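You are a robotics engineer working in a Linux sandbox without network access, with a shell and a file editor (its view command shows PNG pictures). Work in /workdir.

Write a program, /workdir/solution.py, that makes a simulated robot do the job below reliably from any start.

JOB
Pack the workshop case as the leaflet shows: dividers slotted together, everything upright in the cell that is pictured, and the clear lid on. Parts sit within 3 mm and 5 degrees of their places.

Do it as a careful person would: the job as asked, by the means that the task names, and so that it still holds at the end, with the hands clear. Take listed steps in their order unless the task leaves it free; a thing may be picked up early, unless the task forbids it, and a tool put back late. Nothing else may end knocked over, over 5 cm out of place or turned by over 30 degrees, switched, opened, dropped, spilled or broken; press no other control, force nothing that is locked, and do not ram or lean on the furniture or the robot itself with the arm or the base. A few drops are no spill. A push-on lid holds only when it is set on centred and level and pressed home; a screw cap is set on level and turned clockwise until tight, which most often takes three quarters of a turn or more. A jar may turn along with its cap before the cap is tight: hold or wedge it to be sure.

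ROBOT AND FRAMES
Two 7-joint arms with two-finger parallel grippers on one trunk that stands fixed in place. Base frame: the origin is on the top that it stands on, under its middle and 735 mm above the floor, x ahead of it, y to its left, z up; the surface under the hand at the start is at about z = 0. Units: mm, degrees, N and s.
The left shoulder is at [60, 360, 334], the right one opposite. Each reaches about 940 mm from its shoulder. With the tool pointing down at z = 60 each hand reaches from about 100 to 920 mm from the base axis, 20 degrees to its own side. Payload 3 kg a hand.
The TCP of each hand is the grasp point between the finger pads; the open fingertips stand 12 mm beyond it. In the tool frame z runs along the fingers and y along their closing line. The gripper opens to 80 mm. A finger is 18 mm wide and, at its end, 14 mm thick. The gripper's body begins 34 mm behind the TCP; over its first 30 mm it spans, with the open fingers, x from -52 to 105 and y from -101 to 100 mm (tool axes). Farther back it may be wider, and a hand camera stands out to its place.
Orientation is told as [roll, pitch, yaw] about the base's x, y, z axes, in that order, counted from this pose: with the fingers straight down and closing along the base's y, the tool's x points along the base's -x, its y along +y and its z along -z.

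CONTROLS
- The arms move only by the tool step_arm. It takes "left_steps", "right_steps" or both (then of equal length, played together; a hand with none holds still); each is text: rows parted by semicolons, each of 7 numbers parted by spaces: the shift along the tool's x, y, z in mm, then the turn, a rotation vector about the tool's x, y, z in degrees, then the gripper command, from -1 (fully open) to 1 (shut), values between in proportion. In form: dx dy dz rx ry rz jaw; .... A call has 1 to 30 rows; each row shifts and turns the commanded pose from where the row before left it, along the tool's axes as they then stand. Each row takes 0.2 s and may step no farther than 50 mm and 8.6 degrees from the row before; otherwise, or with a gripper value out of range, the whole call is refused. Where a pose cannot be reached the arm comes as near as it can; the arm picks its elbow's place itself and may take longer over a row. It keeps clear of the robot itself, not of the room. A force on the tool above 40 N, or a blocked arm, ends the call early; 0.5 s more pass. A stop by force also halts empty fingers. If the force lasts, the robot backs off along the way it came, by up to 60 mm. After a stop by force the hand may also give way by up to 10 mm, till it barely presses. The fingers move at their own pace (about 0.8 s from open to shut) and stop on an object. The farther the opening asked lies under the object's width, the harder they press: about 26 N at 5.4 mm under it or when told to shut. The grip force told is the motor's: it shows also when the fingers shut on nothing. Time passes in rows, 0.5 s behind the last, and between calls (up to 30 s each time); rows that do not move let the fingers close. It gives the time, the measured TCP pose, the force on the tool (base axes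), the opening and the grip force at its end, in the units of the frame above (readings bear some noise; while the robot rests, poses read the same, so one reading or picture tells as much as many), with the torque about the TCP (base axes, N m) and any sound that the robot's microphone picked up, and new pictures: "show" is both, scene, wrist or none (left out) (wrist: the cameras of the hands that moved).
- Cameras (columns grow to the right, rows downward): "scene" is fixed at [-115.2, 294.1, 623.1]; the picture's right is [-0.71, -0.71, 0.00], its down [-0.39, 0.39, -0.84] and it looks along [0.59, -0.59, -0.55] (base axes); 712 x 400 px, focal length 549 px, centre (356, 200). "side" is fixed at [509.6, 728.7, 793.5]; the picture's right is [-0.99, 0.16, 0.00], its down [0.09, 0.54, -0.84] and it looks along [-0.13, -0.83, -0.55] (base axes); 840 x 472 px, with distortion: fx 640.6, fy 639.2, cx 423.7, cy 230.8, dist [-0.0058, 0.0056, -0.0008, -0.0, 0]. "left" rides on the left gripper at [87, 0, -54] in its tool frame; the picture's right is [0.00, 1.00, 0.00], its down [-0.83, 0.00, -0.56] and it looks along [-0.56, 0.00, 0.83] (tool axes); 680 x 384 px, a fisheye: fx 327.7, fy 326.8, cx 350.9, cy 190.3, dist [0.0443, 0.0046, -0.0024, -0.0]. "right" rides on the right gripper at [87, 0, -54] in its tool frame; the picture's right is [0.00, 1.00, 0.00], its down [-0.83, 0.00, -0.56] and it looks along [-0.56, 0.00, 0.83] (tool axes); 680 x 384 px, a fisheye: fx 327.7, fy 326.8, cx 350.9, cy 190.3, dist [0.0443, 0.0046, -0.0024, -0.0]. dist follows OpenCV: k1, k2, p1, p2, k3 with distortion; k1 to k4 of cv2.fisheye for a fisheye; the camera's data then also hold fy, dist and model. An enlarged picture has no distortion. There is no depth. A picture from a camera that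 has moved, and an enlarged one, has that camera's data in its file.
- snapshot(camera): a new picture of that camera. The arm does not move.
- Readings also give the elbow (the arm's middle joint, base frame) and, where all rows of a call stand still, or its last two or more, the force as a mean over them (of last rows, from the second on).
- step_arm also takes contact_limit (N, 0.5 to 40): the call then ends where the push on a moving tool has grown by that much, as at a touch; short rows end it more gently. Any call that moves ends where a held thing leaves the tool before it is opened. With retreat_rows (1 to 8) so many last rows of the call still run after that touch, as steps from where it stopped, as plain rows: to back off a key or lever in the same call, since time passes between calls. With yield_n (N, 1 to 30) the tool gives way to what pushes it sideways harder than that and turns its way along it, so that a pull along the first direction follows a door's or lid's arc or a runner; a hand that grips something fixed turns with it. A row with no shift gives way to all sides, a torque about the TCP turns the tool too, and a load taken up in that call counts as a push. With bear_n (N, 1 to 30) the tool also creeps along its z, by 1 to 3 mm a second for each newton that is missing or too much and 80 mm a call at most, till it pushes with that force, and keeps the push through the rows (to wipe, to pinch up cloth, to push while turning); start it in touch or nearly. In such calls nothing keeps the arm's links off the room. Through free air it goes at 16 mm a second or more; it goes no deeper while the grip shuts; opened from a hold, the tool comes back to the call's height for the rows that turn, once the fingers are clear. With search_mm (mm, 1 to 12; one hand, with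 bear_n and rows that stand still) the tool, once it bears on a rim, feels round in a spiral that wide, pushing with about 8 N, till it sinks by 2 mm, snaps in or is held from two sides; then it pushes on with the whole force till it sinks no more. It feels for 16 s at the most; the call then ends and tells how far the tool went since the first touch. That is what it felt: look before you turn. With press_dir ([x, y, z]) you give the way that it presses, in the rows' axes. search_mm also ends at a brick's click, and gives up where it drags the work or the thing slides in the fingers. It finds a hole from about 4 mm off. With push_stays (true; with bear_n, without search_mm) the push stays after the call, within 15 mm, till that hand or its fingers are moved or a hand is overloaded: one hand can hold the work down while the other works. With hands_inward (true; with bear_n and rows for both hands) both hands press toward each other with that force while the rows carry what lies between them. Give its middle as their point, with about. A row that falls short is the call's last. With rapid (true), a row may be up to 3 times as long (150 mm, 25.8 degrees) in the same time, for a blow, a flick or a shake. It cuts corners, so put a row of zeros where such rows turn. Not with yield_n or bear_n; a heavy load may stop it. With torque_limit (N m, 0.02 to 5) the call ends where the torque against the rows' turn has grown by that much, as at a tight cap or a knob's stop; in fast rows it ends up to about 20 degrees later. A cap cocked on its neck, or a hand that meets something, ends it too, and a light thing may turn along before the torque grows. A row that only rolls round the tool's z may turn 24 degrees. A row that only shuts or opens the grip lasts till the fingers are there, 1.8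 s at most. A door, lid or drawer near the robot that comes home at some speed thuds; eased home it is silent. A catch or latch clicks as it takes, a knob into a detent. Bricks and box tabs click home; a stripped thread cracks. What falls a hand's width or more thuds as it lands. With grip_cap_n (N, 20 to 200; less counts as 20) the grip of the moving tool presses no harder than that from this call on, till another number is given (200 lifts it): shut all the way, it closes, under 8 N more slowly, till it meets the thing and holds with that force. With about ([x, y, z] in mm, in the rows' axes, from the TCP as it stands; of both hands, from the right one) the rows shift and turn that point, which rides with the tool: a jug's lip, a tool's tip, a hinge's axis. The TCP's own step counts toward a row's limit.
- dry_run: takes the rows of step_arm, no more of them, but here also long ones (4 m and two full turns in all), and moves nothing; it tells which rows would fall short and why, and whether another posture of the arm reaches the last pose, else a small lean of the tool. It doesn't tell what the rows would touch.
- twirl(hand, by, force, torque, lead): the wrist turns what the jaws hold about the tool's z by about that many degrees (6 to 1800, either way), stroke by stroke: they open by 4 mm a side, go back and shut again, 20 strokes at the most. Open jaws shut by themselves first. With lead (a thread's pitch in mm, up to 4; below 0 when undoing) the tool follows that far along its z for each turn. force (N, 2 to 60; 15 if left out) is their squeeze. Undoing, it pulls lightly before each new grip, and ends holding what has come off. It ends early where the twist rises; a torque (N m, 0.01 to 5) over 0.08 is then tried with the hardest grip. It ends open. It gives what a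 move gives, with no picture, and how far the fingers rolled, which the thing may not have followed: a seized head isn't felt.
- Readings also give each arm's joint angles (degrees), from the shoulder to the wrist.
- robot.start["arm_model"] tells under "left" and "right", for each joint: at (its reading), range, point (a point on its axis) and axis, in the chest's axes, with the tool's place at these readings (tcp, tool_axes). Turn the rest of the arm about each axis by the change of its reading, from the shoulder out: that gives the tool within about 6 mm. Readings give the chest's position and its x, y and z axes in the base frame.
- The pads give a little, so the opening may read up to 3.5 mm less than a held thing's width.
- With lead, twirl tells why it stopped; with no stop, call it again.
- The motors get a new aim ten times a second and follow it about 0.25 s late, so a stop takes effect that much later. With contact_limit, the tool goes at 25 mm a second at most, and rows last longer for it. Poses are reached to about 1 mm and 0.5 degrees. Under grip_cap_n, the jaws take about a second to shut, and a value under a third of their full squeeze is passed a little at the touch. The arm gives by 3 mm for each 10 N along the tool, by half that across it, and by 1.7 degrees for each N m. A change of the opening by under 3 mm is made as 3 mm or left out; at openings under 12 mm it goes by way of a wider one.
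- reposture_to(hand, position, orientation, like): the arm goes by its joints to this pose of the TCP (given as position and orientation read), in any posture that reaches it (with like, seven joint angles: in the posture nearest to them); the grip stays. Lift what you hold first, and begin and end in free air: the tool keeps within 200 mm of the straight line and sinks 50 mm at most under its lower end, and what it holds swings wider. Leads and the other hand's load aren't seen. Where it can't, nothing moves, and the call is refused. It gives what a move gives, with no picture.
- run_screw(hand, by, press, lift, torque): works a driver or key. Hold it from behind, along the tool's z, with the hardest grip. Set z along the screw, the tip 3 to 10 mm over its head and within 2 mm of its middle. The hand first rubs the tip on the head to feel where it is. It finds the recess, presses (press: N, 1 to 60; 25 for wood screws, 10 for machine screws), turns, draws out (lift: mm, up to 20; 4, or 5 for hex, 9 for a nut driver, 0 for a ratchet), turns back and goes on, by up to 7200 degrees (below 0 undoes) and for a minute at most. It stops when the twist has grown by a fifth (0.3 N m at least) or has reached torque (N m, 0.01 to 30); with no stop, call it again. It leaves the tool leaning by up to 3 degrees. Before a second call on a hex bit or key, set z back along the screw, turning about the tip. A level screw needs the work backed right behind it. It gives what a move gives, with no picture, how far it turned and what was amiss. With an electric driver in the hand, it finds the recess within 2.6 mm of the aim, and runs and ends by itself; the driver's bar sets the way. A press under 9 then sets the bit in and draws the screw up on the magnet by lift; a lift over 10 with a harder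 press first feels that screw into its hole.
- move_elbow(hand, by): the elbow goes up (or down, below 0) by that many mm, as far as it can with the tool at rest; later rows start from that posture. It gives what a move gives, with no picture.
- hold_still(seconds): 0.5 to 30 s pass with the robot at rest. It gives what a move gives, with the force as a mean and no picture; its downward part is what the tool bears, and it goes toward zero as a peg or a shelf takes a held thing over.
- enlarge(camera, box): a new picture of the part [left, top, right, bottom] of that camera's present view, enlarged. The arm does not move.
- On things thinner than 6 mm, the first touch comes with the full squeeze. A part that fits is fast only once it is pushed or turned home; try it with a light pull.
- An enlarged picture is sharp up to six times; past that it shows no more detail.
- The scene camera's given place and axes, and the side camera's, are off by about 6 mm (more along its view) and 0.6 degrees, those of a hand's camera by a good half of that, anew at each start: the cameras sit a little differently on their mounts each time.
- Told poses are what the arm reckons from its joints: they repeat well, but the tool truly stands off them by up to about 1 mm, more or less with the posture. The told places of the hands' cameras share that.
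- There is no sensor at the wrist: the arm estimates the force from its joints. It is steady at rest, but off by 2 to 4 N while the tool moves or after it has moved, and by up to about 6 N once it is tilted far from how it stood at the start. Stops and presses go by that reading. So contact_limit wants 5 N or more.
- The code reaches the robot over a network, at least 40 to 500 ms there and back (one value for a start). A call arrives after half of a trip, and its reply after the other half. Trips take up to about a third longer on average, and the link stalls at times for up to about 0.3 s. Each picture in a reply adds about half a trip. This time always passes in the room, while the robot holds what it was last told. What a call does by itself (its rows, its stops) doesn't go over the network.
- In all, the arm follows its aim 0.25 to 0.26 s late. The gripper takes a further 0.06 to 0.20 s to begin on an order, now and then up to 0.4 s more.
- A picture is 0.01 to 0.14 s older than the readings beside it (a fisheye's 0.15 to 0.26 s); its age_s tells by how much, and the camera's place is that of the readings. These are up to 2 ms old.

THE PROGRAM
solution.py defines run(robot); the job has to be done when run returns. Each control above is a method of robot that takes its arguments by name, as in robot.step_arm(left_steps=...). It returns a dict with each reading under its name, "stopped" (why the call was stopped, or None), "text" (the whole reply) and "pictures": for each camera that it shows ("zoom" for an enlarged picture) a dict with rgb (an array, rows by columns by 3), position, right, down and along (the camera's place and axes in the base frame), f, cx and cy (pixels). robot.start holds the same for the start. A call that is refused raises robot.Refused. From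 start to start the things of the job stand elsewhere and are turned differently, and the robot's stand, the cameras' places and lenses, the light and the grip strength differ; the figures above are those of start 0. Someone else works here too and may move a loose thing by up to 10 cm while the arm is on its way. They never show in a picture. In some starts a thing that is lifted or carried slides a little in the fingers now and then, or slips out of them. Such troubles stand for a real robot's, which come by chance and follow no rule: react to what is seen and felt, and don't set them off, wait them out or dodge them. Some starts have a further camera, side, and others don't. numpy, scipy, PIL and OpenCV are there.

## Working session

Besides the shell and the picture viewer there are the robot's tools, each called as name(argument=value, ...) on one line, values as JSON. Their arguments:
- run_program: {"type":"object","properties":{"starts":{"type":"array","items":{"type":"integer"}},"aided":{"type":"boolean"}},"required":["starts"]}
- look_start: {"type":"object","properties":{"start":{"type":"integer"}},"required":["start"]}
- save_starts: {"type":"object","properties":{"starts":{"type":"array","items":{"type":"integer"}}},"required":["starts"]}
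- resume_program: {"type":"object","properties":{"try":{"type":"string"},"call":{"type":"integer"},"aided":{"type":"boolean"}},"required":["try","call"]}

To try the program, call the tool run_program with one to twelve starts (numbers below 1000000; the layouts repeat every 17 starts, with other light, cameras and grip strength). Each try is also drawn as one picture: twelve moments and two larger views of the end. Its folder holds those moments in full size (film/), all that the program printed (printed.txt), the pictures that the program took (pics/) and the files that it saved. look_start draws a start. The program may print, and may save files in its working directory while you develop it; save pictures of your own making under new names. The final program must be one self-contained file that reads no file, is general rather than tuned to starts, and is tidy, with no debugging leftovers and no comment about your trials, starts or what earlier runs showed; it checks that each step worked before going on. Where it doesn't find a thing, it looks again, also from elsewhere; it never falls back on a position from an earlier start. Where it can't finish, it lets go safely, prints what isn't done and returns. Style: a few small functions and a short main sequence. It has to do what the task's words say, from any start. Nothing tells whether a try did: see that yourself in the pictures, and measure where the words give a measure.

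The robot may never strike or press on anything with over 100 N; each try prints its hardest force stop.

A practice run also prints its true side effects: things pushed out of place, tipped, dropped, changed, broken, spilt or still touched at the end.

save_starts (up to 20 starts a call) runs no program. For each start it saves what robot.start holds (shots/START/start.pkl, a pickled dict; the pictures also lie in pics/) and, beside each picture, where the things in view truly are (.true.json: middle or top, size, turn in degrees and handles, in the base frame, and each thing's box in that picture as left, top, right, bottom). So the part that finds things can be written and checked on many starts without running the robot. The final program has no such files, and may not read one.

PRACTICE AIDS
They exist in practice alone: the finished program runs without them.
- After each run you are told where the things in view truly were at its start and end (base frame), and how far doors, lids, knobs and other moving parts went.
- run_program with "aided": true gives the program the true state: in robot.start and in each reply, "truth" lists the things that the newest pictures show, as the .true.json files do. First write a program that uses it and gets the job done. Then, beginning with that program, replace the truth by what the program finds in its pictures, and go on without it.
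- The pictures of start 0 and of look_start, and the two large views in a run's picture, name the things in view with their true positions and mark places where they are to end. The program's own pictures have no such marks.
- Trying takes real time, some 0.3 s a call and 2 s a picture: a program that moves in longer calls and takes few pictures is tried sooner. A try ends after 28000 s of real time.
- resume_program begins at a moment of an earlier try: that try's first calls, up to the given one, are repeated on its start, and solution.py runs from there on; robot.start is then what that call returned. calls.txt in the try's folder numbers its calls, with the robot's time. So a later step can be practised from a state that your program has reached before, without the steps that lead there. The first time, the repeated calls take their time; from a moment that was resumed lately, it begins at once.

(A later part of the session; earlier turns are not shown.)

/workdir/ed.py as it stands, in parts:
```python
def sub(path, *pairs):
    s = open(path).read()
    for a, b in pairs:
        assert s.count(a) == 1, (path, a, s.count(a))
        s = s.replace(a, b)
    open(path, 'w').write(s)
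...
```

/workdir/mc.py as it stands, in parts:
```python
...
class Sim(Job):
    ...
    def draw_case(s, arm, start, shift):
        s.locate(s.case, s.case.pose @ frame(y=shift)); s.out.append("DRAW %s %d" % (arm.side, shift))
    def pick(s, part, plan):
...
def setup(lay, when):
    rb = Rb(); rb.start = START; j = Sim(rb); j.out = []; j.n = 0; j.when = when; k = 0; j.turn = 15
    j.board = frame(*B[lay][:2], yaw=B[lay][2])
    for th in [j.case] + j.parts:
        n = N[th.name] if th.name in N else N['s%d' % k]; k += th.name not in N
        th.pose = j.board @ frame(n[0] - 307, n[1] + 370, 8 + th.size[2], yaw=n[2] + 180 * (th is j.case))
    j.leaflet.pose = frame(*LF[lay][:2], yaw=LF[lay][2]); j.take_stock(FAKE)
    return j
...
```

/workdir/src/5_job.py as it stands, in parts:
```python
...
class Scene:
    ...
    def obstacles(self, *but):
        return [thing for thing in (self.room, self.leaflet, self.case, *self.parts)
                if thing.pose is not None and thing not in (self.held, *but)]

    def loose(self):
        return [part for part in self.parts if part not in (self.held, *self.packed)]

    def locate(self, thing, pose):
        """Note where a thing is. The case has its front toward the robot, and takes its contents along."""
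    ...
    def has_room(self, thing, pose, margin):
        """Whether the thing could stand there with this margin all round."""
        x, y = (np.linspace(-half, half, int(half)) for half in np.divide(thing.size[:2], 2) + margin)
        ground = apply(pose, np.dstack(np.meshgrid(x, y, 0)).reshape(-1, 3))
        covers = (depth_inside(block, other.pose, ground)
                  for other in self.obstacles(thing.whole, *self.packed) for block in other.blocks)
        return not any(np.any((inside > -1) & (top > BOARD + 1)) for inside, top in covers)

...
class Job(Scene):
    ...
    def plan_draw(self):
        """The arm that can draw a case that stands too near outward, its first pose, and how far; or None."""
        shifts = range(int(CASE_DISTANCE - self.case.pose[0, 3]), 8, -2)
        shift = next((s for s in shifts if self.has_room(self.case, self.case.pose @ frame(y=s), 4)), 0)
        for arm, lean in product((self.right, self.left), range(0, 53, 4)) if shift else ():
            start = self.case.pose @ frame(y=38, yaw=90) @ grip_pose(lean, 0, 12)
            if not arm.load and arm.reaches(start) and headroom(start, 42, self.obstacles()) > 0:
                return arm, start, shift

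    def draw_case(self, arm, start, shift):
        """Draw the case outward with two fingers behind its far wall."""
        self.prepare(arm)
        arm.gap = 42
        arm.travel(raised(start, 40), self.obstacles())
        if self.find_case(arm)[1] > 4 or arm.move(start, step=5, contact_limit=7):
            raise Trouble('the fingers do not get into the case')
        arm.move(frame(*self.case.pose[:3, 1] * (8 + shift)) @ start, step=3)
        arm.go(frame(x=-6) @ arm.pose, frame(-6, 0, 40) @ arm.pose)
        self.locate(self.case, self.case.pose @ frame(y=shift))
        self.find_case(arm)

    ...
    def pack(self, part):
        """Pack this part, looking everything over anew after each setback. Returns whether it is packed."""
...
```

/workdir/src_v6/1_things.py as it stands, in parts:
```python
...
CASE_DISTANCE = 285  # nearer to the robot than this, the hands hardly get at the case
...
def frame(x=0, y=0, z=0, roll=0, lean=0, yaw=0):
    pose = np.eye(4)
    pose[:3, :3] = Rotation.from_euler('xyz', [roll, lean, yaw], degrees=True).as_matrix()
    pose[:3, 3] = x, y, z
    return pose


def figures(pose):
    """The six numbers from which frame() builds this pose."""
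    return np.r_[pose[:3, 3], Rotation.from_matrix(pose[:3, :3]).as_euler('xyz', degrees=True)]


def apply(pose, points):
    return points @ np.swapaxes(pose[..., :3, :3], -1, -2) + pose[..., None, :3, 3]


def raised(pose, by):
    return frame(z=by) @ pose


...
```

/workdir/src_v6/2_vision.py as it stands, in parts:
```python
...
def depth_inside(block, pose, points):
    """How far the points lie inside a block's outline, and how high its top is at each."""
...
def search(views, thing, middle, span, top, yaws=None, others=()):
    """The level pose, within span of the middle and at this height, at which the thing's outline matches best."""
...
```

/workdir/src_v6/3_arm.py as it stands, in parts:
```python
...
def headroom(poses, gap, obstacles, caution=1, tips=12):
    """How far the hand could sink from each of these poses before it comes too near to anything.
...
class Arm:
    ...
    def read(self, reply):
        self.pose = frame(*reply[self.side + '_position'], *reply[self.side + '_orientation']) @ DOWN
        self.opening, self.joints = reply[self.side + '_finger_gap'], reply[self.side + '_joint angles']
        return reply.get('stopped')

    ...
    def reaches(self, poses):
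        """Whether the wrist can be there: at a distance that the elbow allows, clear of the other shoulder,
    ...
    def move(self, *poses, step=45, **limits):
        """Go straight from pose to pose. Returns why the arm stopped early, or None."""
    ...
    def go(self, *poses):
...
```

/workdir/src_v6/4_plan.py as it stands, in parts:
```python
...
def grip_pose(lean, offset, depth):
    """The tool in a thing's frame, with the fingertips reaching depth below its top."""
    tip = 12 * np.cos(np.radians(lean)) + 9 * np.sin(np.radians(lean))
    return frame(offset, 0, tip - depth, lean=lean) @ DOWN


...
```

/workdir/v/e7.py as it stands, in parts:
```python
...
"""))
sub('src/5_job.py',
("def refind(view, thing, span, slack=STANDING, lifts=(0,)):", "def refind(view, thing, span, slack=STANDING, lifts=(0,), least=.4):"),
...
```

View /workdir/v/a.png

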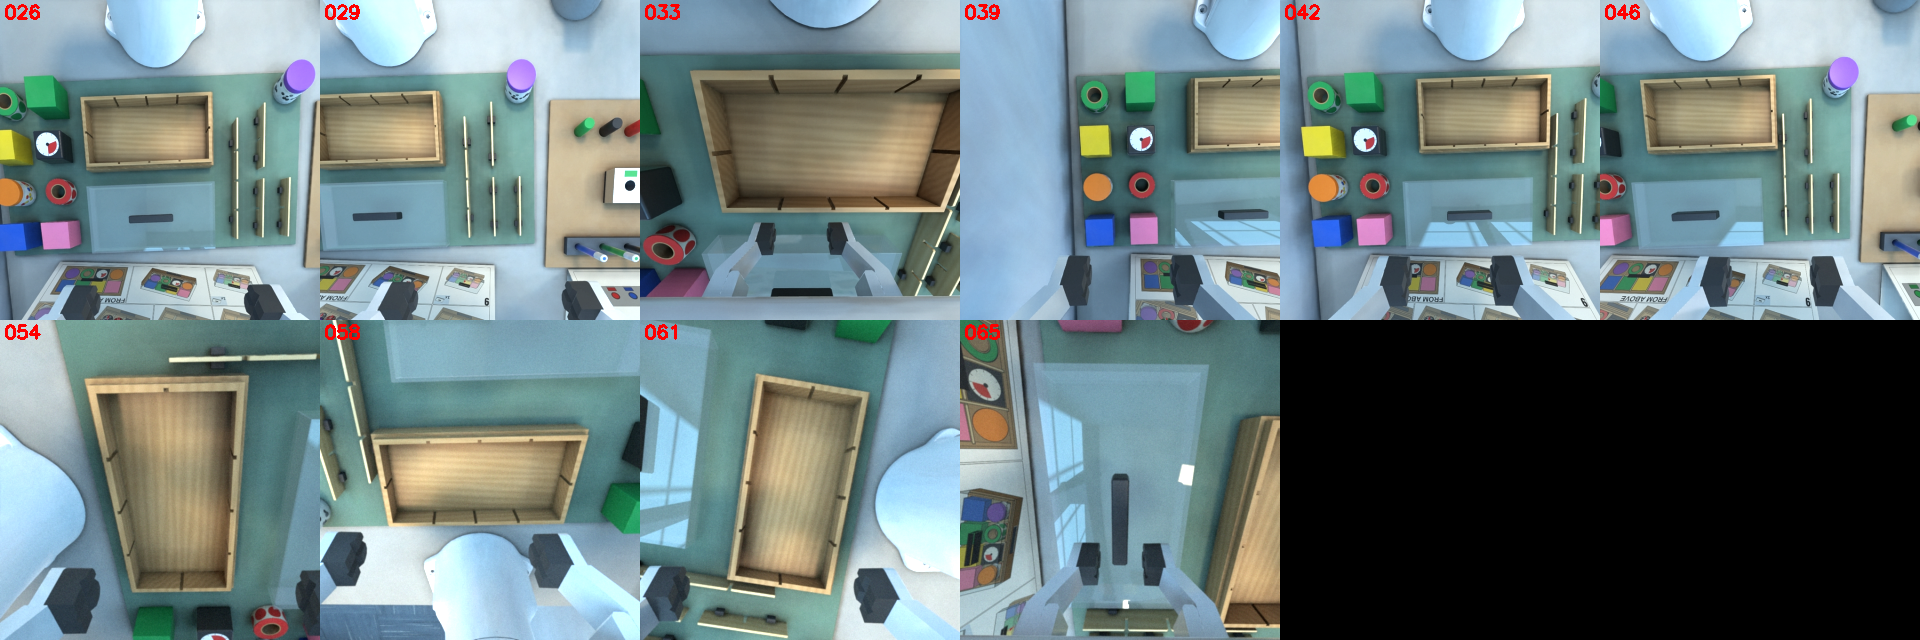

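```bash
cd /workdir && rm -rf src_v7 && cp -r src src_v7 && cat ed.py && cat > v/e50.py <<'EOF'
import sys; sys.path.insert(0,'.')
from ed import sub
sub('src/5_job.py',
('''        """The arm that can draw a case that stands too near outward, its first pose, and how far; or None."""
        shifts = range(int(CASE_DISTANCE - self.case.pose[0, 3]), 8, -2)
        shift = next((s for s in shifts if self.has_room(self.case, self.case.pose @ frame(y=s), 4)), 0)
        for arm, lean in product((self.right, self.left), range(0, 53, 4)) if shift else ():
            start = self.case.pose @ frame(y=38, yaw=90) @ grip_pose(lean, 0, 12)
            if not arm.load and arm.reaches(start) and headroom(start, 42, self.obstacles()) > 0:
                return arm, start, shift
''','''        """How to draw a case that stands too near outward, if need be aside first: arm, first pose, shift; or None."""
        case = self.case
        for out, aside in product(range(int(CASE_DISTANCE - case.pose[0, 3]), 8, -2), (0, 10, -10, 20, -20)):
            shift = np.array((aside, 0 if aside else out, 0))
            if self.has_room(case, case.pose @ frame(aside, out), 4) and self.has_room(case, case.pose @ frame(*shift), -2):
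                for arm, lean in product((self.right, self.left), range(0, 53, 4)):
                    start = case.pose @ frame(*np.sign(shift) * (67.5, 38, 0), yaw=90) @ grip_pose(lean, 0, 12)
                    if not arm.load and arm.reaches(start) and headroom(start, 42, self.obstacles()) > 0:
                        return arm, start, shift
'''),
('''        """Draw the case outward with two fingers behind its far wall."""''','''        """Draw the case along by this shift, with the fingers inside the wall that leads."""'''),
('''        arm.move(frame(*self.case.pose[:3, 1] * (8 + shift)) @ start, step=3)
        arm.go(frame(x=-6) @ arm.pose, frame(-6, 0, 40) @ arm.pose)
        self.locate(self.case, self.case.pose @ frame(y=shift))
''','''        way = self.case.pose[:3, :3] @ np.sign(shift)
        arm.move(frame(*way * (8 + norm(shift))) @ start, step=3)
        free = frame(*-6 * way) @ arm.pose
        arm.go(free, raised(free, 40))
        self.locate(self.case, self.case.pose @ frame(*shift))
'''))
sub('mc.py',('''s.locate(s.case, s.case.pose @ frame(y=shift)); s.out.append("DRAW %s %d" % (arm.side, shift))''','''s.locate(s.case, s.case.pose @ frame(*shift)); s.out.append("DRAW %s %s" % (arm.side, shift[:2]))'''))
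EOF
python3 v/e50.py
cat > mcc.py <<'EOF'
"""case displaced: mcc.py n seed stage turn layouts"""
import sys
A=sys.argv[1:]
exec(open('mc.py').read().split("if __name__")[0])
def displace(s, turn, gap=4):
    th=s.case
    for _ in range(3000):
        a, d = random.uniform(0, 6.283), random.uniform(15, 100)
        pose = frame(d * np.cos(a), d * np.sin(a)) @ th.pose @ frame(yaw=random.uniform(-turn, turn))
        g = apply(pose, np.array(list(product(np.linspace(-.5, .5, 60) * (th.size[0] + 2*gap), np.linspace(-.5, .5, 30) * (th.size[1] + 2*gap), [0]))))
        loc = apply(inv(s.board), g)
        if np.any(np.abs(loc[:, 0] - 60) > 175) or np.any(np.abs(loc[:, 1]) > 320): continue
        if np.any(norm(g[:,:2]-(60,-360),axis=1)<95): continue
        if any(np.any(depth_inside((0, 0, o.size[0], max(o.size[1],14), 0, 0, 0), o.pose, g)[0] >= 0) for o in s.loose()): continue
        s.locate(th, pose); s.out.append('<case to %s>' % (figures(pose)[[0, 1, 5]].round())); return True
import io, contextlib
random.seed(int(A[1])); bad=0
for i in range(int(A[0])):
    lay=random.choice(eval(A[4])); j=setup(lay,-5); stage=random.choice(eval(A[2])); t0=time.time()
    last=min(stage+6,14) if stage==0 else 14
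    ok=True
    for k,p in enumerate(j.parts):
        if k==stage: displace(j,float(A[3]))
        f=io.StringIO()
        try:
            with contextlib.redirect_stdout(f): ok=j.pack(p)
        except RuntimeError: ok=False
        if not ok: break
    bad+=not ok
    print(i,'L',lay,'stage',stage,'ok' if ok else 'FAIL at '+p.name+' '+f.getvalue()[-60:].strip(),[o for o in j.out if o[0]=='<' or 'DRAW' in o][:5],'aside',sum('ASIDE' in o for o in j.out),'%.0fs'%(time.time()-t0),flush=True)
print('bad',bad)
EOF
(timeout 550 python3 mcc.py 40 1 '[0]' 0 '[1,4]' > v/mcc1.txt 2>&1 &) ; timeout 550 python3 mcc.py 40 2 '[0]' 10 '[1,4]' > v/mcc2.txt 2>&1; sleep 5; cat v/mcc1.txt v/mcc2.txt | cut -c1-220
```

```text
def sub(path, *pairs):
    s = open(path).read()
    for a, b in pairs:
        assert s.count(a) == 1, (path, a, s.count(a))
        s = s.replace(a, b)
    open(path, 'w').write(s)
def cut(path, start, end, new):
    s = open(path).read(); assert s.count(start) == 1, (start, s.count(start))
    a = s.index(start); b = s.index(end, a)
    open(path, 'w').write(s[:a] + new + s[b:])
0 L 1 stage 0 ok ['<case to [ 251. -378.  -89.]>', 'DRAW right [ 0 25]'] aside 1 19s
1 L 1 stage 0 ok ['<case to [ 264. -373.  -89.]>', 'DRAW right [ 0 10]'] aside 1 20s
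2 L 1 stage 0 ok ['<case to [ 238. -384.  -89.]>', 'DRAW right [ 0 37]'] aside 2 31s
3 L 4 stage 0 ok ['<case to [ 246. -374.  -88.]>', 'DRAW right [ 0 39]'] aside 1 9s
4 L 4 stage 0 ok ['<case to [ 280. -345.  -88.]>'] aside 1 10s
5 L 1 stage 0 ok ['<case to [ 224. -365.  -89.]>', 'DRAW right [ 0 50]'] aside 1 24s
6 L 1 stage 0 ok ['<case to [ 225. -362.  -89.]>', 'DRAW right [ 0 49]'] aside 1 25s
7 L 4 stage 0 ok ['<case to [ 249. -364.  -88.]>', 'DRAW right [ 0 36]'] aside 1 11s
8 L 4 stage 0 ok ['<case to [ 231. -384.  -88.]>', 'DRAW right [ 0 54]'] aside 1 12s
9 L 4 stage 0 ok ['<case to [ 246. -378.  -88.]>', 'DRAW right [ 0 39]'] aside 1 12s
10 L 4 stage 0 ok ['<case to [ 231. -357.  -88.]>', 'DRAW right [ 0 53]'] aside 1 12s
11 L 1 stage 0 ok ['<case to [ 258. -341.  -89.]>', 'DRAW right [ 0 16]'] aside 1 25s
12 L 4 stage 0 ok ['<case to [ 257. -347.  -88.]>', 'DRAW right [ 0 27]'] aside 1 11s
13 L 1 stage 0 ok ['<case to [ 230. -367.  -89.]>', 'DRAW right [ 0 45]'] aside 1 25s
14 L 1 stage 0 ok ['<case to [ 237. -342.  -89.]>', 'DRAW right [ 0 38]'] aside 1 22s
15 L 4 stage 0 ok ['<case to [ 224. -349.  -88.]>', 'DRAW right [ 0 61]'] aside 1 10s
16 L 1 stage 0 ok ['<case to [ 272. -344.  -89.]>'] aside 1 22s
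17 L 1 stage 0 ok ['<case to [ 227. -360.  -89.]>', 'DRAW right [ 0 48]'] aside 1 21s
18 L 1 stage 0 ok ['<case to [ 274. -368.  -89.]>'] aside 1 21s
19 L 4 stage 0 ok ['<case to [ 263. -353.  -88.]>', 'DRAW right [ 0 21]'] aside 1 9s
20 L 4 stage 0 ok ['<case to [ 231. -349.  -88.]>', 'DRAW right [ 0 53]'] aside 1 9s
21 L 4 stage 0 ok ['<case to [ 264. -351.  -88.]>', 'DRAW right [ 0 21]'] aside 1 10s
22 L 1 stage 0 ok ['<case to [ 266. -361.  -89.]>', 'DRAW right [0 9]'] aside 1 22s
23 L 4 stage 0 ok ['<case to [ 248. -401.  -88.]>', 'DRAW right [ 0 37]'] aside 2 14s
24 L 1 stage 0 ok ['<case to [ 229. -378.  -89.]>', 'DRAW right [ 0 45]'] aside 1 23s
25 L 1 stage 0 ok ['<case to [ 235. -367.  -89.]>', 'DRAW right [ 0 40]'] aside 1 22s
26 L 1 stage 0 ok ['<case to [ 266. -365.  -89.]>'] aside 1 23s
27 L 1 stage 0 ok ['<case to [ 228. -389.  -89.]>', 'DRAW right [ 0 48]'] aside 2 25s
28 L 4 stage 0 ok ['<case to [ 243. -355.  -88.]>', 'DRAW right [ 0 42]'] aside 1 9s
29 L 1 stage 0 ok ['<case to [ 276. -370.  -89.]>'] aside 1 20s
0 L 1 stage 0 ok ['<case to [ 238. -339.  -89.]>', 'DRAW right [ 0 37]'] aside 1 19s
1 L 1 stage 0 ok ['<case to [ 238. -333.  -89.]>', 'DRAW right [10  0]', 'DRAW right [ 0 37]'] aside 1 19s
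2 L 1 stage 0 ok ['<case to [ 249. -383.  -86.]>', 'DRAW right [ 0 21]'] aside 2 28s
3 L 4 stage 0 ok ['<case to [ 264. -395.  -91.]>', 'DRAW right [ 0 18]'] aside 2 19s
4 L 1 stage 0 ok ['<case to [ 248. -380.  -94.]>', 'DRAW right [ 0 17]'] aside 2 34s
5 L 1 stage 0 ok ['<case to [ 235. -365.  -87.]>', 'DRAW right [ 0 36]'] aside 1 23s
6 L 1 stage 0 ok ['<case to [ 235. -375.  -94.]>', 'DRAW right [ 0 31]'] aside 1 24s
7 L 4 stage 0 ok ['<case to [ 229. -369.  -85.]>', 'DRAW right [-10   0]', 'DRAW right [ 0 52]'] aside 1 10s
8 L 4 stage 0 ok ['<case to [ 263. -349.  -95.]>', 'DRAW right [ 0 14]'] aside 1 11s
9 L 4 stage 0 ok ['<case to [ 230. -372.  -86.]>', 'DRAW right [ 0 54]'] aside 1 10s
10 L 1 stage 0 ok ['<case to [ 240. -330.  -89.]>', 'DRAW right [10  0]', 'DRAW right [ 0 34]'] aside 1 25s
11 L 4 stage 0 ok ['<case to [ 248. -363.  -93.]>', 'DRAW right [ 0 31]'] aside 1 10s
12 L 4 stage 0 ok ['<case to [ 272. -400.  -86.]>', 'DRAW right [ 0 13]'] aside 2 13s
13 L 4 stage 0 FAIL at long divider  ['<case to [ 246. -375.  -97.]>', 'DRAW right [10  0]', 'DRAW right [ 0 26]'] aside 38 273s
14 L 4 stage 0 ok ['<case to [ 259. -394.  -88.]>', 'DRAW right [ 0 25]'] aside 2 19s
15 L 4 stage 0 ok ['<case to [ 285. -343.  -89.]>'] aside 1 9s
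```

```bash
cd /workdir && cat src/9_debug.py | head -80; for f in $(grep -l -E "(cube|lid|timer|divider) (is not where it was looked for|has been moved)" runs/0[23]*/printed.txt | head -40); do echo "== $f"; grep -E "(cube|lid|timer|divider) (is not where it was looked for|has been moved)" $f | head -2; ls $(dirname $f) | tr '\n' ' '; echo; done 2>/dev/null | head -70
```

```text
# DEBUG
import pickle, time, traceback
np.set_printoptions(precision=2, suppress=True, linewidth=220)
LOG = []; CALLS = []; TRUTH = {}; OUT = open('log.txt', 'w'); N = [0]; NOW = [0]; JOB = []
def say(*a): print(*a, file=OUT, flush=True)
def note(*a): say('   note', *[round(x, 1) if isinstance(x, float) else x for x in a])
TN = {'case': 'workshop case', 'lid': 'clear lid'}
def tr(thing, pose):
    w = TN.get(thing.name, thing.name).split()
    c = [t for t in TRUTH.get('t', []) if w[0] in t['name'] and w[-1] in t['name']]
    if not c: return ''
    t = min(c, key=lambda t: norm(np.array(t['centre'][:2]) - pose[:2, 3]))
    return 'TRUE %s top %s yaw %s tilt %s' % (t['centre'][:2], t['foot_top_z'][1], t['yaw'], t['tilt'])
class Proxy:
    def __init__(s, r): s.r = r; s.start = r.start; s.Refused = r.Refused
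    def __getattr__(s, n):
        def f(**k):
            r = getattr(s.r, n)(**k); N[0] += 1; CALLS.append((n, k, {a: b for a, b in r.items() if a != 'pictures'})); NOW[0] = r.get('t', NOW[0])
            if r.get('truth') and r.get('pictures'):
                t = r['truth']; TRUTH['t'] = t['things'] if isinstance(t, dict) else t
            if n == 'reposture_to' or (r.get('right_elbow') and r['right_elbow'][1] < -525 and n == 'step_arm'): say('   !elbow call', N[0], n, r['right_elbow'], r['right_joint angles'])
            if r.get('stopped'): say('   !stop call', N[0], r['stopped'][:230])
            for line in r.get('text', '').split('\n'):
                if any(w in line for w in ('sound', 'heard', 'microphone', 'click', 'thud', 'out of reach', 'short by', 'leant', 'struck', 'lean on')): say('   !text call', N[0], line[:190])
            return r
        return f
_fit = fit
def fit(view, thing, pose, slack, window=3):
    p, s = _fit(view, thing, pose, slack, window); views = [view]
    LOG.append(dict(call=views[0].call, calls=[v.call for v in views], name=thing.name, camera=views[0].camera, start=pose, pose=p, slack=slack, support=s))
    if not QUIET[0]: say('   fit', views[0].call, thing.name, figures(p), 'd', figures(inv(pose) @ p), 'sup %.2f' % s, 'score %.2f' % SCORE[0], tr(thing, p))
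    LOG[-1].update(score=SCORE[0], true=tr(thing, p), quiet=QUIET[0]); SCORE[0] = 0
    return p, s
_search = search
def search(views, thing, *a, **k):
    p, s = _search(views, thing, *a, **k)
    SCORE[0] = max(SCORE[0], s)
    return p, s
QUIET = [0]; SCORE = [0]
_look = Arm.look
def look(s, *a, **k):
    v = _look(s, *a, **k); v.call = N[0]; v.tool = s.pose
    np.savez_compressed('view%03d.npz' % N[0], rgb=np.uint8(v.rgb * 255 + .5), camera=v.camera, f=v.f, centre=v.centre, tool=s.pose, free=v.free)
    return v
Arm.look = look
def wrap(name, quiet=0):
    old = getattr(Job, name)
    def new(s, *a, **k):
        d = []
        for x in a:
            if isinstance(x, Thing): d.append(x.name)
            if isinstance(x, Arm): d.append('%s %s gap %.1f' % (x.side, x.load and x.load.name, x.opening))
            if isinstance(x, Plan) and name == 'pick':
                g = x.grip; d.append('%s yaw %.0f lean %.0f off %s twist %s gap %s' % (x.arm.side, x.arm.heading(a[0].pose @ g), figures(g @ DOWN)[4], g[:3, 3], x.twist, x.gap))
        if name == 'put_in': d.append('yaw %.0f drop %.1f' % (a[0].heading(s.case.pose @ a[0].load.place @ a[1] @ inv(a[0].grip)), a[2]))
        if name != 'advance': say('%s [call %d t %.0f]' % (name, N[0], NOW[0]), *d)
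        QUIET[0] += quiet
        try: r = old(s, *a, **k)
        except Trouble as t:
            if name in ('advance', 'survey'): say('   TROUBLE call', N[0], t)
            raise
        finally: QUIET[0] -= quiet
        if name == 'survey': say('    ', '; '.join('%s %s' % (p.name[:8], figures(p.pose)[[0, 1, 5]].round(1)) for p in [s.leaflet, s.case] + s.parts if p not in s.packed and not p.astray), 'ASTRAY', [p.name for p in s.loose() if p.astray])
        return r
    setattr(Job, name, new)
for n_ in ('calibrate', 'pick', 'put_in', 'set_down', 'make_way', 'advance', 'draw_case', 'track_down', 'rescue', 'hand_over', 'nudge'): wrap(n_)
wrap('survey', 1)
HUNTS = []; _hf = Scene.hunt_for
def hunt_for(s, part, views):
    HUNTS.append(dict(index=s.parts.index(part), calls=[v.call for v in views], boxes=s.lookalikes(part), greys=s.greys(part), wood=s.wood, area=s.area, truth=TRUTH.get('t'),
                      poses=[p.pose for p in s.parts], case=s.case.pose, leaflet=s.leaflet.pose, blocks=s.room.blocks, packed=[s.parts.index(p) for p in s.packed]))
    try: ok = _hf(s, part, views); HUNTS[-1]['pose'] = part.pose; return ok
    finally: pickle.dump(HUNTS, open('hunts.pkl', 'wb'))
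Scene.hunt_for = hunt_for
_run = run
def run(robot):
    t0 = time.time()
    try: _run(Proxy(robot))
== runs/022_start11/printed.txt
the blue cube is not where it was looked for
calls.txt film film.png log.pkl log.txt pics printed.txt solution.py view006.npz view009.npz view012.npz view015.npz view018.npz view021.npz view024.npz view028.npz view031.npz view034.npz view037.npz view045.npz view047.npz view050.npz view052.npz view063.npz view067.npz view075.npz view077.npz view080.npz view082.npz view093.npz view096.npz view104.npz view106.npz view109.npz view111.npz view122.npz view125.npz view133.npz view135.npz view138.npz view140.npz view151.npz view154.npz view162.npz view164.npz view167.npz view169.npz view176.npz view179.npz view187.npz view189.npz view192.npz view194.npz view201.npz view204.npz view212.npz view214.npz view217.npz view219.npz view226.npz view229.npz view234.npz view237.npz view240.npz view243.npz view251.npz view253.npz view256.npz view258.npz view265.npz view268.npz view281.npz view284.npz view287.npz view290.npz view302.npz view305.npz view308.npz view311.npz view319.npz view321.npz view324.npz view326.npz view333.npz view336.npz view344.npz view346.npz view349.npz view351.npz view358.npz view361.npz view369.npz view371.npz view374.npz view376.npz view383.npz view386.npz view394.npz view396.npz view399.npz view401.npz view408.npz view411.npz view419.npz view421.npz view424.npz view426.npz view433.npz view437.npz view445.npz view447.npz view450.npz view452.npz view464.npz view467.npz view470.npz view475.npz view478.npz view481.npz view486.npz view489.npz view492.npz view497.npz view500.npz view503.npz view508.npz view511.npz view514.npz view519.npz view522.npz view525.npz view530.npz view533.npz view536.npz 
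== runs/022_start5/printed.txt
the pink cube is not where it was looked for
calls.txt film film.png log.pkl log.txt pics printed.txt solution.py view006.npz view009.npz view012.npz view015.npz view018.npz view021.npz view024.npz view028.npz view031.npz view034.npz view037.npz view045.npz view047.npz view050.npz view052.npz view063.npz view067.npz view075.npz view077.npz view080.npz view082.npz view093.npz view096.npz view104.npz view106.npz view109.npz view111.npz view122.npz view125.npz view133.npz view135.npz view138.npz view140.npz view151.npz view154.npz view159.npz view162.npz view165.npz view168.npz view176.npz view178.npz view181.npz view183.npz view190.npz view193.npz view201.npz view203.npz view206.npz view208.npz view215.npz view218.npz view226.npz view228.npz view231.npz view233.npz view240.npz view243.npz view256.npz view264.npz view269.npz view272.npz view275.npz view278.npz view283.npz view286.npz view289.npz view292.npz view297.npz view300.npz view303.npz view306.npz view311.npz view314.npz view317.npz view320.npz view325.npz view328.npz view331.npz view334.npz view339.npz view342.npz view345.npz view348.npz 
== runs/027_start11/printed.txt
the blue cube has been moved
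the blue cube is not where it was looked for
calls.pkl calls.txt film film.png log.pkl log.txt pics printed.txt solution.py view006.npz view009.npz view012.npz view015.npz view020.npz view023.npz view026.npz view030.npz view033.npz view036.npz view039.npz view047.npz view049.npz view052.npz view054.npz view065.npz view069.npz view077.npz view079.npz view082.npz view084.npz view095.npz view098.npz view106.npz view108.npz view111.npz view113.npz view124.npz view127.npz view135.npz view137.npz view140.npz view142.npz view153.npz view156.npz view164.npz view166.npz view169.npz view171.npz view178.npz view181.npz view189.npz view191.npz view194.npz view196.npz view203.npz view206.npz view214.npz view216.npz view219.npz view221.npz view228.npz view231.npz view244.npz view255.npz view258.npz view261.npz view264.npz view271.npz view274.npz view277.npz view280.npz view285.npz view288.npz view291.npz view294.npz view299.npz view302.npz view305.npz view308.npz view313.npz view316.npz view319.npz view322.npz view327.npz view330.npz view333.npz view336.npz view341.npz view344.npz view347.npz view350.npz view355.npz view358.npz view361.npz view364.npz view369.npz view372.npz view375.npz view378.npz 
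== runs/027_start7/printed.txt
the green cube is not where it was looked for
the green cube is not where it was looked for
calls.pkl calls.txt film film.png log.pkl log.txt pics printed.txt solution.py view006.npz view009.npz view012.npz view015.npz view018.npz view021.npz view024.npz view029.npz view032.npz view035.npz view038.npz view046.npz view048.npz view051.npz view053.npz view064.npz view068.npz view076.npz view078.npz view081.npz view083.npz view094.npz view097.npz view105.npz view107.npz view110.npz view112.npz view123.npz view126.npz view134.npz view136.npz view139.npz view141.npz view152.npz view155.npz view163.npz view165.npz view168.npz view170.npz view177.npz view180.npz view188.npz view190.npz view193.npz view195.npz view202.npz view205.npz view218.npz view221.npz view224.npz view227.npz view232.npz view235.npz view238.npz view241.npz view246.npz view249.npz view252.npz view255.npz view260.npz view263.npz view266.npz view269.npz view274.npz view277.npz view280.npz view283.npz view288.npz view291.npz view294.npz view297.npz view302.npz view305.npz view308.npz view313.npz view318.npz view321.npz view324.npz view327.npz view332.npz view335.npz view338.npz view341.npz 
== runs/028_start28/printed.txt
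the short divider has been moved short divider 174
calls.pkl calls.txt film film.png log.pkl log.txt pics printed.txt solution.py view004.npz view007.npz view010.npz view013.npz view016.npz view019.npz view022.npz view025.npz view040.npz view055.npz view071.npz view074.npz view077.npz view080.npz view097.npz view112.npz view127.npz view143.npz view159.npz view174.npz view181.npz view184.npz view187.npz 
== runs/028_start7/printed.txt
the lid has been moved lid 80
calls.pkl calls.txt film film.png log.pkl log.txt pics printed.txt solution.py view004.npz view007.npz view010.npz view013.npz view016.npz view019.npz view022.npz view025.npz view040.npz view055.npz view071.npz view074.npz view077.npz view080.npz view086.npz view089.npz view092.npz 
== runs/030_start16/printed.txt
<run_path>.Trouble: the yellow cube is not where it was looked for
calls.pkl calls.txt drops.pkl film film.png log.pkl log.txt pics printed.txt solution.py view004.npz view007.npz view010.npz view013.npz view018.npz view021.npz view024.npz view028.npz view031.npz view034.npz view037.npz view045.npz view047.npz view050.npz view052.npz view063.npz view067.npz view075.npz view077.npz view080.npz view082.npz view093.npz view096.npz view104.npz view106.npz view109.npz view111.npz view122.npz view125.npz view133.npz view135.npz view138.npz view140.npz view151.npz view154.npz view171.npz view174.npz view177.npz view180.npz view183.npz view186.npz view189.npz view192.npz 
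== runs/031_start109/printed.txt
the blue cube is not where it was looked for
calls.txt film film.png pics printed.txt solution.py 
== runs/035_start2/printed.txt
the timer has been moved
calls.pkl calls.txt film film.png log.pkl log.txt pics printed.txt solution.py view006.npz view009.npz view012.npz view015.npz view018.npz view021.npz view024.npz view029.npz view032.npz view035.npz view038.npz view048.npz view050.npz view053.npz view055.npz view066.npz view070.npz view080.npz view082.npz view085.npz view087.npz view098.npz view101.npz view1014.npz view1017.npz view1020.npz view1023.npz view1026.npz view1029.npz view1032.npz view1035.npz view1038.npz view1041.npz view1046.npz view1049.npz view1052.npz view1055.npz view1058.npz view1061.npz view1064.npz view1067.npz view1070.npz view1073.npz view1078.npz view1081.npz view1084.npz view1087.npz view1090.npz view1093.npz view1096.npz view1099.npz view1102.npz view1105.npz view111.npz view1113.npz view1116.npz view1119.npz view1122.npz view1125.npz view1128.npz view113.npz view1131.npz view1136.npz view1139.npz view1142.npz view1145.npz view1148.npz view1151.npz view1154.npz view1157.npz view116.npz view1160.npz view1163.npz view1171.npz view1174.npz view1177.npz view118.npz view1180.npz view1183.npz view1186.npz view1189.npz view1194.npz view1197.npz view1200.npz view134.npz view136.npz view139.npz view141.npz view152.npz view155.npz view165.npz view167.npz view170.npz view172.npz view183.npz view186.npz view204.npz view207.npz view210.npz view213.npz view216.npz view219.npz view222.npz view225.npz view228.npz view231.npz view247.npz view250.npz view253.npz view256.npz view259.npz view262.npz view265.npz view268.npz view278.npz view280.npz view283.npz view285.npz view293.npz view295.npz view298.npz view300.npz view307.npz view310.npz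 view328.npz view331.npz view334.npz view337.npz view340.npz view343.npz view346.npz view349.npz view352.npz view355.npz view371.npz view374.npz view377.npz view380.npz view383.npz view386.npz view389.npz view392.npz view402.npz view404.npz view407.npz view409.npz view416.npz view419.npz view437.npz view440.npz view443.npz view446.npz view449.npz view452.npz view455.npz view458.npz view461.npz view464.npz view480.npz view483.npz view486.npz view489.npz view492.npz view495.npz view498.npz view501.npz view511.npz view513.npz view516.npz view518.npz view525.npz view528.npz view543.npz view561.npz view564.npz view567.npz view570.npz view573.npz view576.npz view579.npz view582.npz view585.npz view588.npz view604.npz view607.npz view610.npz view613.npz view616.npz view619.npz view622.npz view625.npz view635.npz view637.npz view640.npz view642.npz view649.npz view652.npz view670.npz view673.npz view676.npz view679.npz view682.npz view685.npz view688.npz view691.npz view694.npz view697.npz view700.npz view710.npz view712.npz view715.npz view717.npz view724.npz view727.npz view745.npz view748.npz view751.npz view756.npz view759.npz view762.npz view765.npz view768.npz view771.npz view774.npz view782.npz view785.npz view788.npz view791.npz view794.npz view797.npz view800.npz view808.npz view811.npz view814.npz view817.npz view820.npz view823.npz view826.npz view834.npz view837.npz view840.npz view843.npz view846.npz view849.npz view852.npz view860.npz view863.npz view866.npz view869.npz view872.npz view875.npz view878.npz view887.npz view890.npz view893.npz view896.npz view899.npz view902.npz view905.npz view913.npz view916.npz view919.npz view922.npz view925.npz view928.npz view931.npz view934.npz view939.npz view942.npz view945.npz view948.npz view958.npz view960.npz view963.npz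 view965.npz view972.npz view975.npz view978.npz view981.npz view984.npz view987.npz view990.npz view993.npz view996.npz 
== runs/035_start5/printed.txt
the green cube is not where it was looked for
calls.pkl calls.txt film film.png log.pkl log.txt pics printed.txt solution.py view006.npz view009.npz view012.npz view015.npz view018.npz view021.npz view024.npz view028.npz view031.npz view034.npz view037.npz view047.npz view049.npz view052.npz view054.npz view065.npz view069.npz view079.npz view081.npz view084.npz view086.npz view097.npz view100.npz view1000.npz view1003.npz view1006.npz view1014.npz view1017.npz view1020.npz view1023.npz view1026.npz view1029.npz view1032.npz view1040.npz view1043.npz view1046.npz view1049.npz view1052.npz view1055.npz view1058.npz view1066.npz view1069.npz view1072.npz view1075.npz view1078.npz view1081.npz view1084.npz view1092.npz view1095.npz view1098.npz view110.npz view1101.npz view1104.npz view1107.npz view1110.npz view1118.npz view112.npz view1121.npz view1124.npz view1127.npz view1130.npz view1133.npz view1136.npz view1144.npz view1147.npz view115.npz view1150.npz view1153.npz view1156.npz view1159.npz view1162.npz view117.npz view1170.npz view1173.npz view1176.npz view1179.npz view1182.npz view1185.npz view1188.npz view1196.npz view1199.npz view1202.npz view1205.npz view1208.npz view1213.npz view1216.npz view1224.npz view1227.npz view1230.npz view1233.npz view1236.npz view1239.npz view1242.npz view1250.npz view1253.npz view1256.npz view1259.npz view1262.npz view1265.npz view1268.npz view1276.npz view1279.npz view128.npz view1282.npz view1285.npz view1288.npz view1291.npz view1294.npz view1302.npz view1305.npz view1308.npz view131.npz view1311.npz view1314.npz view1317.npz view1320.npz view1328.npz view1331.npz view1334.npz view1337.npz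 view1340.npz view1343.npz view1346.npz view1354.npz view1357.npz view1360.npz view1363.npz view1366.npz view1369.npz view1372.npz view1380.npz view1383.npz view1386.npz view1389.npz view1392.npz view1395.npz view1398.npz view1406.npz view1409.npz view141.npz view1412.npz view1415.npz view1418.npz view1421.npz view1424.npz view143.npz view1439.npz view1442.npz view1445.npz view1448.npz view1451.npz view1454.npz view1457.npz view146.npz view1460.npz view1463.npz view1466.npz view148.npz view1481.npz view1484.npz view1487.npz view1490.npz view1493.npz view1496.npz view1499.npz view1502.npz view1505.npz view1508.npz view1516.npz view1519.npz view1522.npz view1525.npz view1528.npz view1531.npz view1534.npz view1543.npz view1546.npz view1549.npz view159.npz view162.npz view180.npz view183.npz view186.npz view189.npz view192.npz view195.npz view198.npz view201.npz view204.npz view207.npz view210.npz view220.npz view222.npz view225.npz view227.npz view234.npz view237.npz view255.npz view258.npz view261.npz view264.npz view267.npz view270.npz view273.npz view276.npz view279.npz view282.npz view298.npz view301.npz view304.npz view309.npz view312.npz view315.npz view318.npz view321.npz view331.npz view333.npz view336.npz view338.npz view345.npz view348.npz view366.npz view369.npz view372.npz view375.npz view378.npz view381.npz view384.npz view387.npz view390.npz view393.npz view409.npz view412.npz view415.npz view418.npz view421.npz view424.npz view427.npz view430.npz view435.npz view438.npz view441.npz view444.npz view454.npz view456.npz view459.npz view461.npz view468.npz view471.npz view486.npz view504.npz view507.npz view510.npz view513.npz view516.npz view519.npz view522.npz view525.npz view528.npz view531.npz view547.npz view550.npz view553.npz view556.npz view559.npz view562.npz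 view565.npz view568.npz view583.npz view593.npz view595.npz view598.npz view600.npz view607.npz view610.npz view628.npz view631.npz view634.npz view637.npz view640.npz view643.npz view646.npz view649.npz view652.npz view655.npz view658.npz view668.npz view670.npz view673.npz view675.npz view682.npz view685.npz view703.npz view706.npz view709.npz view712.npz view715.npz view718.npz view721.npz view724.npz view727.npz view730.npz view738.npz view741.npz view744.npz view747.npz view750.npz view753.npz view756.npz view764.npz view767.npz view770.npz view773.npz view776.npz view779.npz view782.npz view790.npz view793.npz view796.npz view799.npz view802.npz view805.npz view808.npz view816.npz view819.npz view822.npz view825.npz view828.npz view833.npz view836.npz view844.npz view847.npz view850.npz view853.npz view856.npz view859.npz view862.npz view870.npz view873.npz view876.npz view879.npz view882.npz view885.npz view888.npz view896.npz view899.npz view902.npz view905.npz view908.npz view911.npz view914.npz view927.npz view930.npz view933.npz view936.npz view939.npz view942.npz view945.npz view948.npz view951.npz view954.npz view962.npz view965.npz view968.npz view971.npz view974.npz view977.npz view980.npz view988.npz view991.npz view994.npz view997.npz 
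== runs/038_start14/printed.txt
the short divider has been moved
the timer is not where it was looked for
calls.pkl calls.txt film film.png hunts.pkl log.pkl log.txt pics printed.txt solution.py view006.npz view009.npz view012.npz view015.npz view018.npz view021.npz view024.npz view029.npz view032.npz view035.npz view038.npz view048.npz view050.npz view053.npz view055.npz view066.npz view070.npz view080.npz view082.npz view085.npz view087.npz view1001.npz view1004.npz view1009.npz view1012.npz view1015.npz view1018.npz view1021.npz view1024.npz view1027.npz view103.npz view1030.npz view1033.npz view1036.npz view1044.npz view1047.npz view105.npz view1050.npz view1053.npz view1056.npz view1059.npz view1062.npz view1071.npz view1074.npz view1077.npz view108.npz view110.npz view126.npz view128.npz view131.npz view133.npz view154.npz view157.npz view160.npz view163.npz view173.npz view175.npz view178.npz view180.npz view196.npz view198.npz view201.npz view203.npz view219.npz view221.npz view224.npz view226.npz view247.npz view250.npz view253.npz view256.npz view266.npz view268.npz view271.npz view273.npz view289.npz view291.npz view294.npz view296.npz view312.npz view314.npz view317.npz view319.npz view340.npz view343.npz view346.npz view349.npz view359.npz view361.npz view364.npz view366.npz view377.npz view380.npz view390.npz view392.npz view395.npz view397.npz view408.npz view411.npz view416.npz view419.npz view422.npz view425.npz view435.npz view437.npz view440.npz view442.npz view453.npz view455.npz view458.npz view460.npz view467.npz view469.npz view472.npz view474.npz view489.npz view492.npz view495.npz view498.npz view508.npz view510.npz view513.npz view515.npz view526.npz view529.npz view539.npz view541.npz view544.npz view546.npz view553.npz view556.npz view566.npz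 view568.npz view571.npz view573.npz view580.npz view583.npz view593.npz view595.npz view598.npz view600.npz view607.npz view610.npz view620.npz view622.npz view625.npz view627.npz view634.npz view637.npz view655.npz view658.npz view661.npz view664.npz view667.npz view670.npz view673.npz view676.npz view679.npz view682.npz view698.npz view701.npz view704.npz view707.npz view710.npz view713.npz view716.npz view719.npz view729.npz view731.npz view734.npz view736.npz view743.npz view746.npz view764.npz view767.npz view770.npz view773.npz view776.npz view779.npz view782.npz view785.npz view788.npz view791.npz view809.npz view812.npz view815.npz view818.npz view821.npz view824.npz view827.npz view846.npz view849.npz view852.npz view855.npz view858.npz view861.npz view864.npz view872.npz view875.npz view878.npz view881.npz view884.npz view887.npz view890.npz view908.npz view911.npz view914.npz view917.npz view920.npz view923.npz view926.npz view931.npz view934.npz view937.npz view940.npz view943.npz view946.npz view949.npz view952.npz view955.npz view958.npz view963.npz view966.npz view969.npz view972.npz view975.npz view978.npz view981.npz view984.npz view987.npz view990.npz view998.npz 
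== runs/039_start201/printed.txt
the yellow cube is not where it was looked for
calls.pkl calls.txt film film.png hunts.pkl log.pkl log.txt pics printed.txt solution.py view006.npz view009.npz view012.npz view015.npz view018.npz view021.npz view024.npz view028.npz view031.npz view034.npz view037.npz view047.npz view049.npz view052.npz view054.npz view065.npz view067.npz view070.npz view072.npz view083.npz view089.npz view099.npz view101.npz view104.npz view106.npz view117.npz view120.npz view130.npz view132.npz view135.npz view137.npz view148.npz view151.npz view161.npz view163.npz view166.npz view168.npz view179.npz view182.npz view192.npz view194.npz view197.npz view199.npz view206.npz view209.npz view214.npz view217.npz view220.npz view223.npz view233.npz view235.npz view238.npz view240.npz view247.npz view250.npz view260.npz view262.npz view265.npz view267.npz view274.npz view277.npz view290.npz view293.npz view296.npz view299.npz view302.npz view305.npz view308.npz view311.npz view314.npz view317.npz view320.npz view335.npz view345.npz view347.npz view350.npz view352.npz view359.npz view362.npz view372.npz view374.npz view377.npz view379.npz view386.npz view389.npz view399.npz view401.npz view404.npz view406.npz view413.npz view416.npz view426.npz view428.npz view431.npz view433.npz view440.npz view443.npz view453.npz view455.npz view458.npz view460.npz view467.npz view470.npz view480.npz view482.npz view485.npz view487.npz view494.npz view498.npz view508.npz view510.npz view513.npz view515.npz view523.npz 
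== runs/039_start202/printed.txt
the blue cube is not where it was looked for
calls.pkl calls.txt film film.png log.pkl log.txt pics printed.txt solution.py view006.npz view009.npz view012.npz view015.npz view020.npz view023.npz view026.npz view030.npz view033.npz view036.npz view039.npz view049.npz view051.npz view054.npz view056.npz view067.npz view071.npz view081.npz view083.npz view086.npz view088.npz view099.npz view102.npz view112.npz view114.npz view117.npz view119.npz view130.npz view133.npz view143.npz view145.npz view148.npz view150.npz view161.npz view164.npz view174.npz view176.npz view179.npz view181.npz view188.npz view191.npz view201.npz view203.npz view206.npz view208.npz view215.npz view218.npz view228.npz view230.npz view233.npz view235.npz view242.npz view245.npz view250.npz view253.npz view256.npz view259.npz view269.npz view271.npz view274.npz view276.npz view283.npz view286.npz view296.npz view298.npz view301.npz view303.npz view310.npz view313.npz view323.npz view325.npz view328.npz view330.npz view337.npz view340.npz view350.npz view352.npz view355.npz view357.npz view364.npz view367.npz view377.npz view379.npz view382.npz view384.npz view391.npz view394.npz view404.npz view406.npz view409.npz view411.npz view418.npz view422.npz view432.npz view434.npz view437.npz view439.npz view447.npz 
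== runs/039_start203/printed.txt
the blue cube is not where it was looked for
calls.pkl calls.txt film film.png log.pkl log.txt pics printed.txt solution.py view006.npz view009.npz view012.npz view015.npz view018.npz view021.npz view024.npz view028.npz view031.npz view034.npz view037.npz view047.npz view049.npz view052.npz view054.npz view065.npz view069.npz view079.npz view081.npz view084.npz view086.npz view097.npz view100.npz view110.npz view112.npz view115.npz view117.npz view128.npz view131.npz view141.npz view143.npz view146.npz view148.npz view159.npz view162.npz view172.npz view174.npz view177.npz view179.npz view186.npz view189.npz view199.npz view201.npz view204.npz view206.npz view213.npz view216.npz view226.npz view228.npz view231.npz view233.npz view240.npz view243.npz view248.npz view251.npz view254.npz view257.npz view267.npz view269.npz view272.npz view274.npz view281.npz view284.npz view294.npz view296.npz view299.npz view301.npz view308.npz view311.npz view321.npz view323.npz view326.npz view328.npz view335.npz view338.npz view348.npz view350.npz view353.npz view355.npz view362.npz view365.npz view375.npz view377.npz view380.npz view382.npz view389.npz view392.npz view402.npz view404.npz view407.npz view409.npz view416.npz view420.npz view430.npz view432.npz view435.npz view437.npz view445.npz 
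== runs/039_start209/printed.txt
the yellow cube is not where it was looked for
calls.pkl calls.txt film film.png log.pkl log.txt pics printed.txt solution.py view006.npz view009.npz view012.npz view015.npz view018.npz view021.npz view024.npz view029.npz view032.npz view035.npz view038.npz view048.npz view050.npz view053.npz view055.npz view066.npz view070.npz view080.npz view082.npz view085.npz view087.npz view098.npz view101.npz view111.npz view113.npz view116.npz view118.npz view129.npz view132.npz view142.npz view144.npz view147.npz view149.npz view160.npz view163.npz view173.npz view175.npz view178.npz view180.npz view187.npz view190.npz view195.npz view198.npz view201.npz view206.npz view216.npz view218.npz view221.npz view223.npz view230.npz view233.npz view243.npz view245.npz view248.npz view250.npz view257.npz view260.npz view275.npz view285.npz view287.npz view290.npz view292.npz view299.npz view302.npz view312.npz view314.npz view317.npz view319.npz view326.npz view329.npz view339.npz view341.npz view344.npz view346.npz view353.npz view356.npz view366.npz view368.npz view371.npz view373.npz view380.npz view383.npz view393.npz view395.npz view398.npz view400.npz view407.npz view410.npz view420.npz view422.npz view425.npz view427.npz view434.npz view438.npz view448.npz view450.npz view453.npz view455.npz view463.npz 
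== runs/039_start211/printed.txt
the pink cube is not where it was looked for
calls.pkl calls.txt film film.png log.pkl log.txt pics printed.txt solution.py view006.npz view009.npz view012.npz view015.npz view018.npz view021.npz view024.npz view028.npz view031.npz view034.npz view037.npz view047.npz view049.npz view052.npz view054.npz view065.npz view069.npz view079.npz view081.npz view084.npz view086.npz view097.npz view100.npz view110.npz view112.npz view115.npz view117.npz view128.npz view131.npz view141.npz view143.npz view146.npz view148.npz view159.npz view162.npz view167.npz view170.npz view173.npz view176.npz view186.npz view188.npz view191.npz view193.npz view200.npz view203.npz view213.npz view215.npz view218.npz view220.npz view227.npz view230.npz view240.npz view242.npz view245.npz view247.npz view254.npz view257.npz view272.npz view282.npz view284.npz view287.npz view289.npz view296.npz view299.npz view309.npz view311.npz view314.npz view316.npz view323.npz view326.npz view336.npz view338.npz view341.npz view343.npz view350.npz view353.npz view363.npz view365.npz view368.npz view370.npz view377.npz view380.npz view390.npz view392.npz view395.npz view397.npz view404.npz view407.npz view417.npz view419.npz view422.npz view424.npz view431.npz view435.npz view445.npz view447.npz view450.npz view452.npz view460.npz 
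```

```bash
cd /workdir && cat > v/moved.py <<'EOF'
import glob,re,numpy as np
for f in sorted(glob.glob('runs/0[34]*/log.txt')):
    L=open(f).read().split('\n'); first=None; want=None
    for l in L:
        m=re.search(r'TROUBLE call \d+ the (.*) (is not where it was looked for|has been moved)',l)
        if m: want=m.group(1)[:8]
        if l.strip().startswith('leaflet ['):
            d={a.strip():np.array(b.split(),float) for a,b in re.findall(r'([a-z ]+) \[([^\]]*)\]',l.split('ASTRAY')[0])}
            if first is None: first=d
            elif want and want.strip() in d and want.strip() in first and ('cube' in want or want.strip() in('lid','timer','case','pink cub','yellow c','green cu','blue cub')):
                w=want.strip(); x=d[w]-first[w]
                if np.hypot(*x[:2])>8: print(f[5:-8],w,x[:2].round(),'turn %.0f'%((x[2]+45)%90-45))
            want=None
EOF
python3 v/moved.py | head -30
```

```text
032_start6 case [11. -1.] turn -2
035_start10 case [-4. 30.] turn -6
035_start5 green cu [-8. 13.] turn 0
039_start201 yellow c [-24.  17.] turn 0
039_start202 blue cub [12. 73.] turn -4
039_start203 blue cub [ 0. 85.] turn 3
039_start209 yellow c [-24.  19.] turn -2
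039_start211 pink cub [-24.  19.] turn 0
041_start2 timer [ -1. -60.] turn 4
043_start5 timer [-46.  23.] turn 0
043_start5 lid [-22.  -1.] turn 0
044_start343 blue cub [-25.  48.] turn 2
048_start428 blue cub [-10.  52.] turn -2
```

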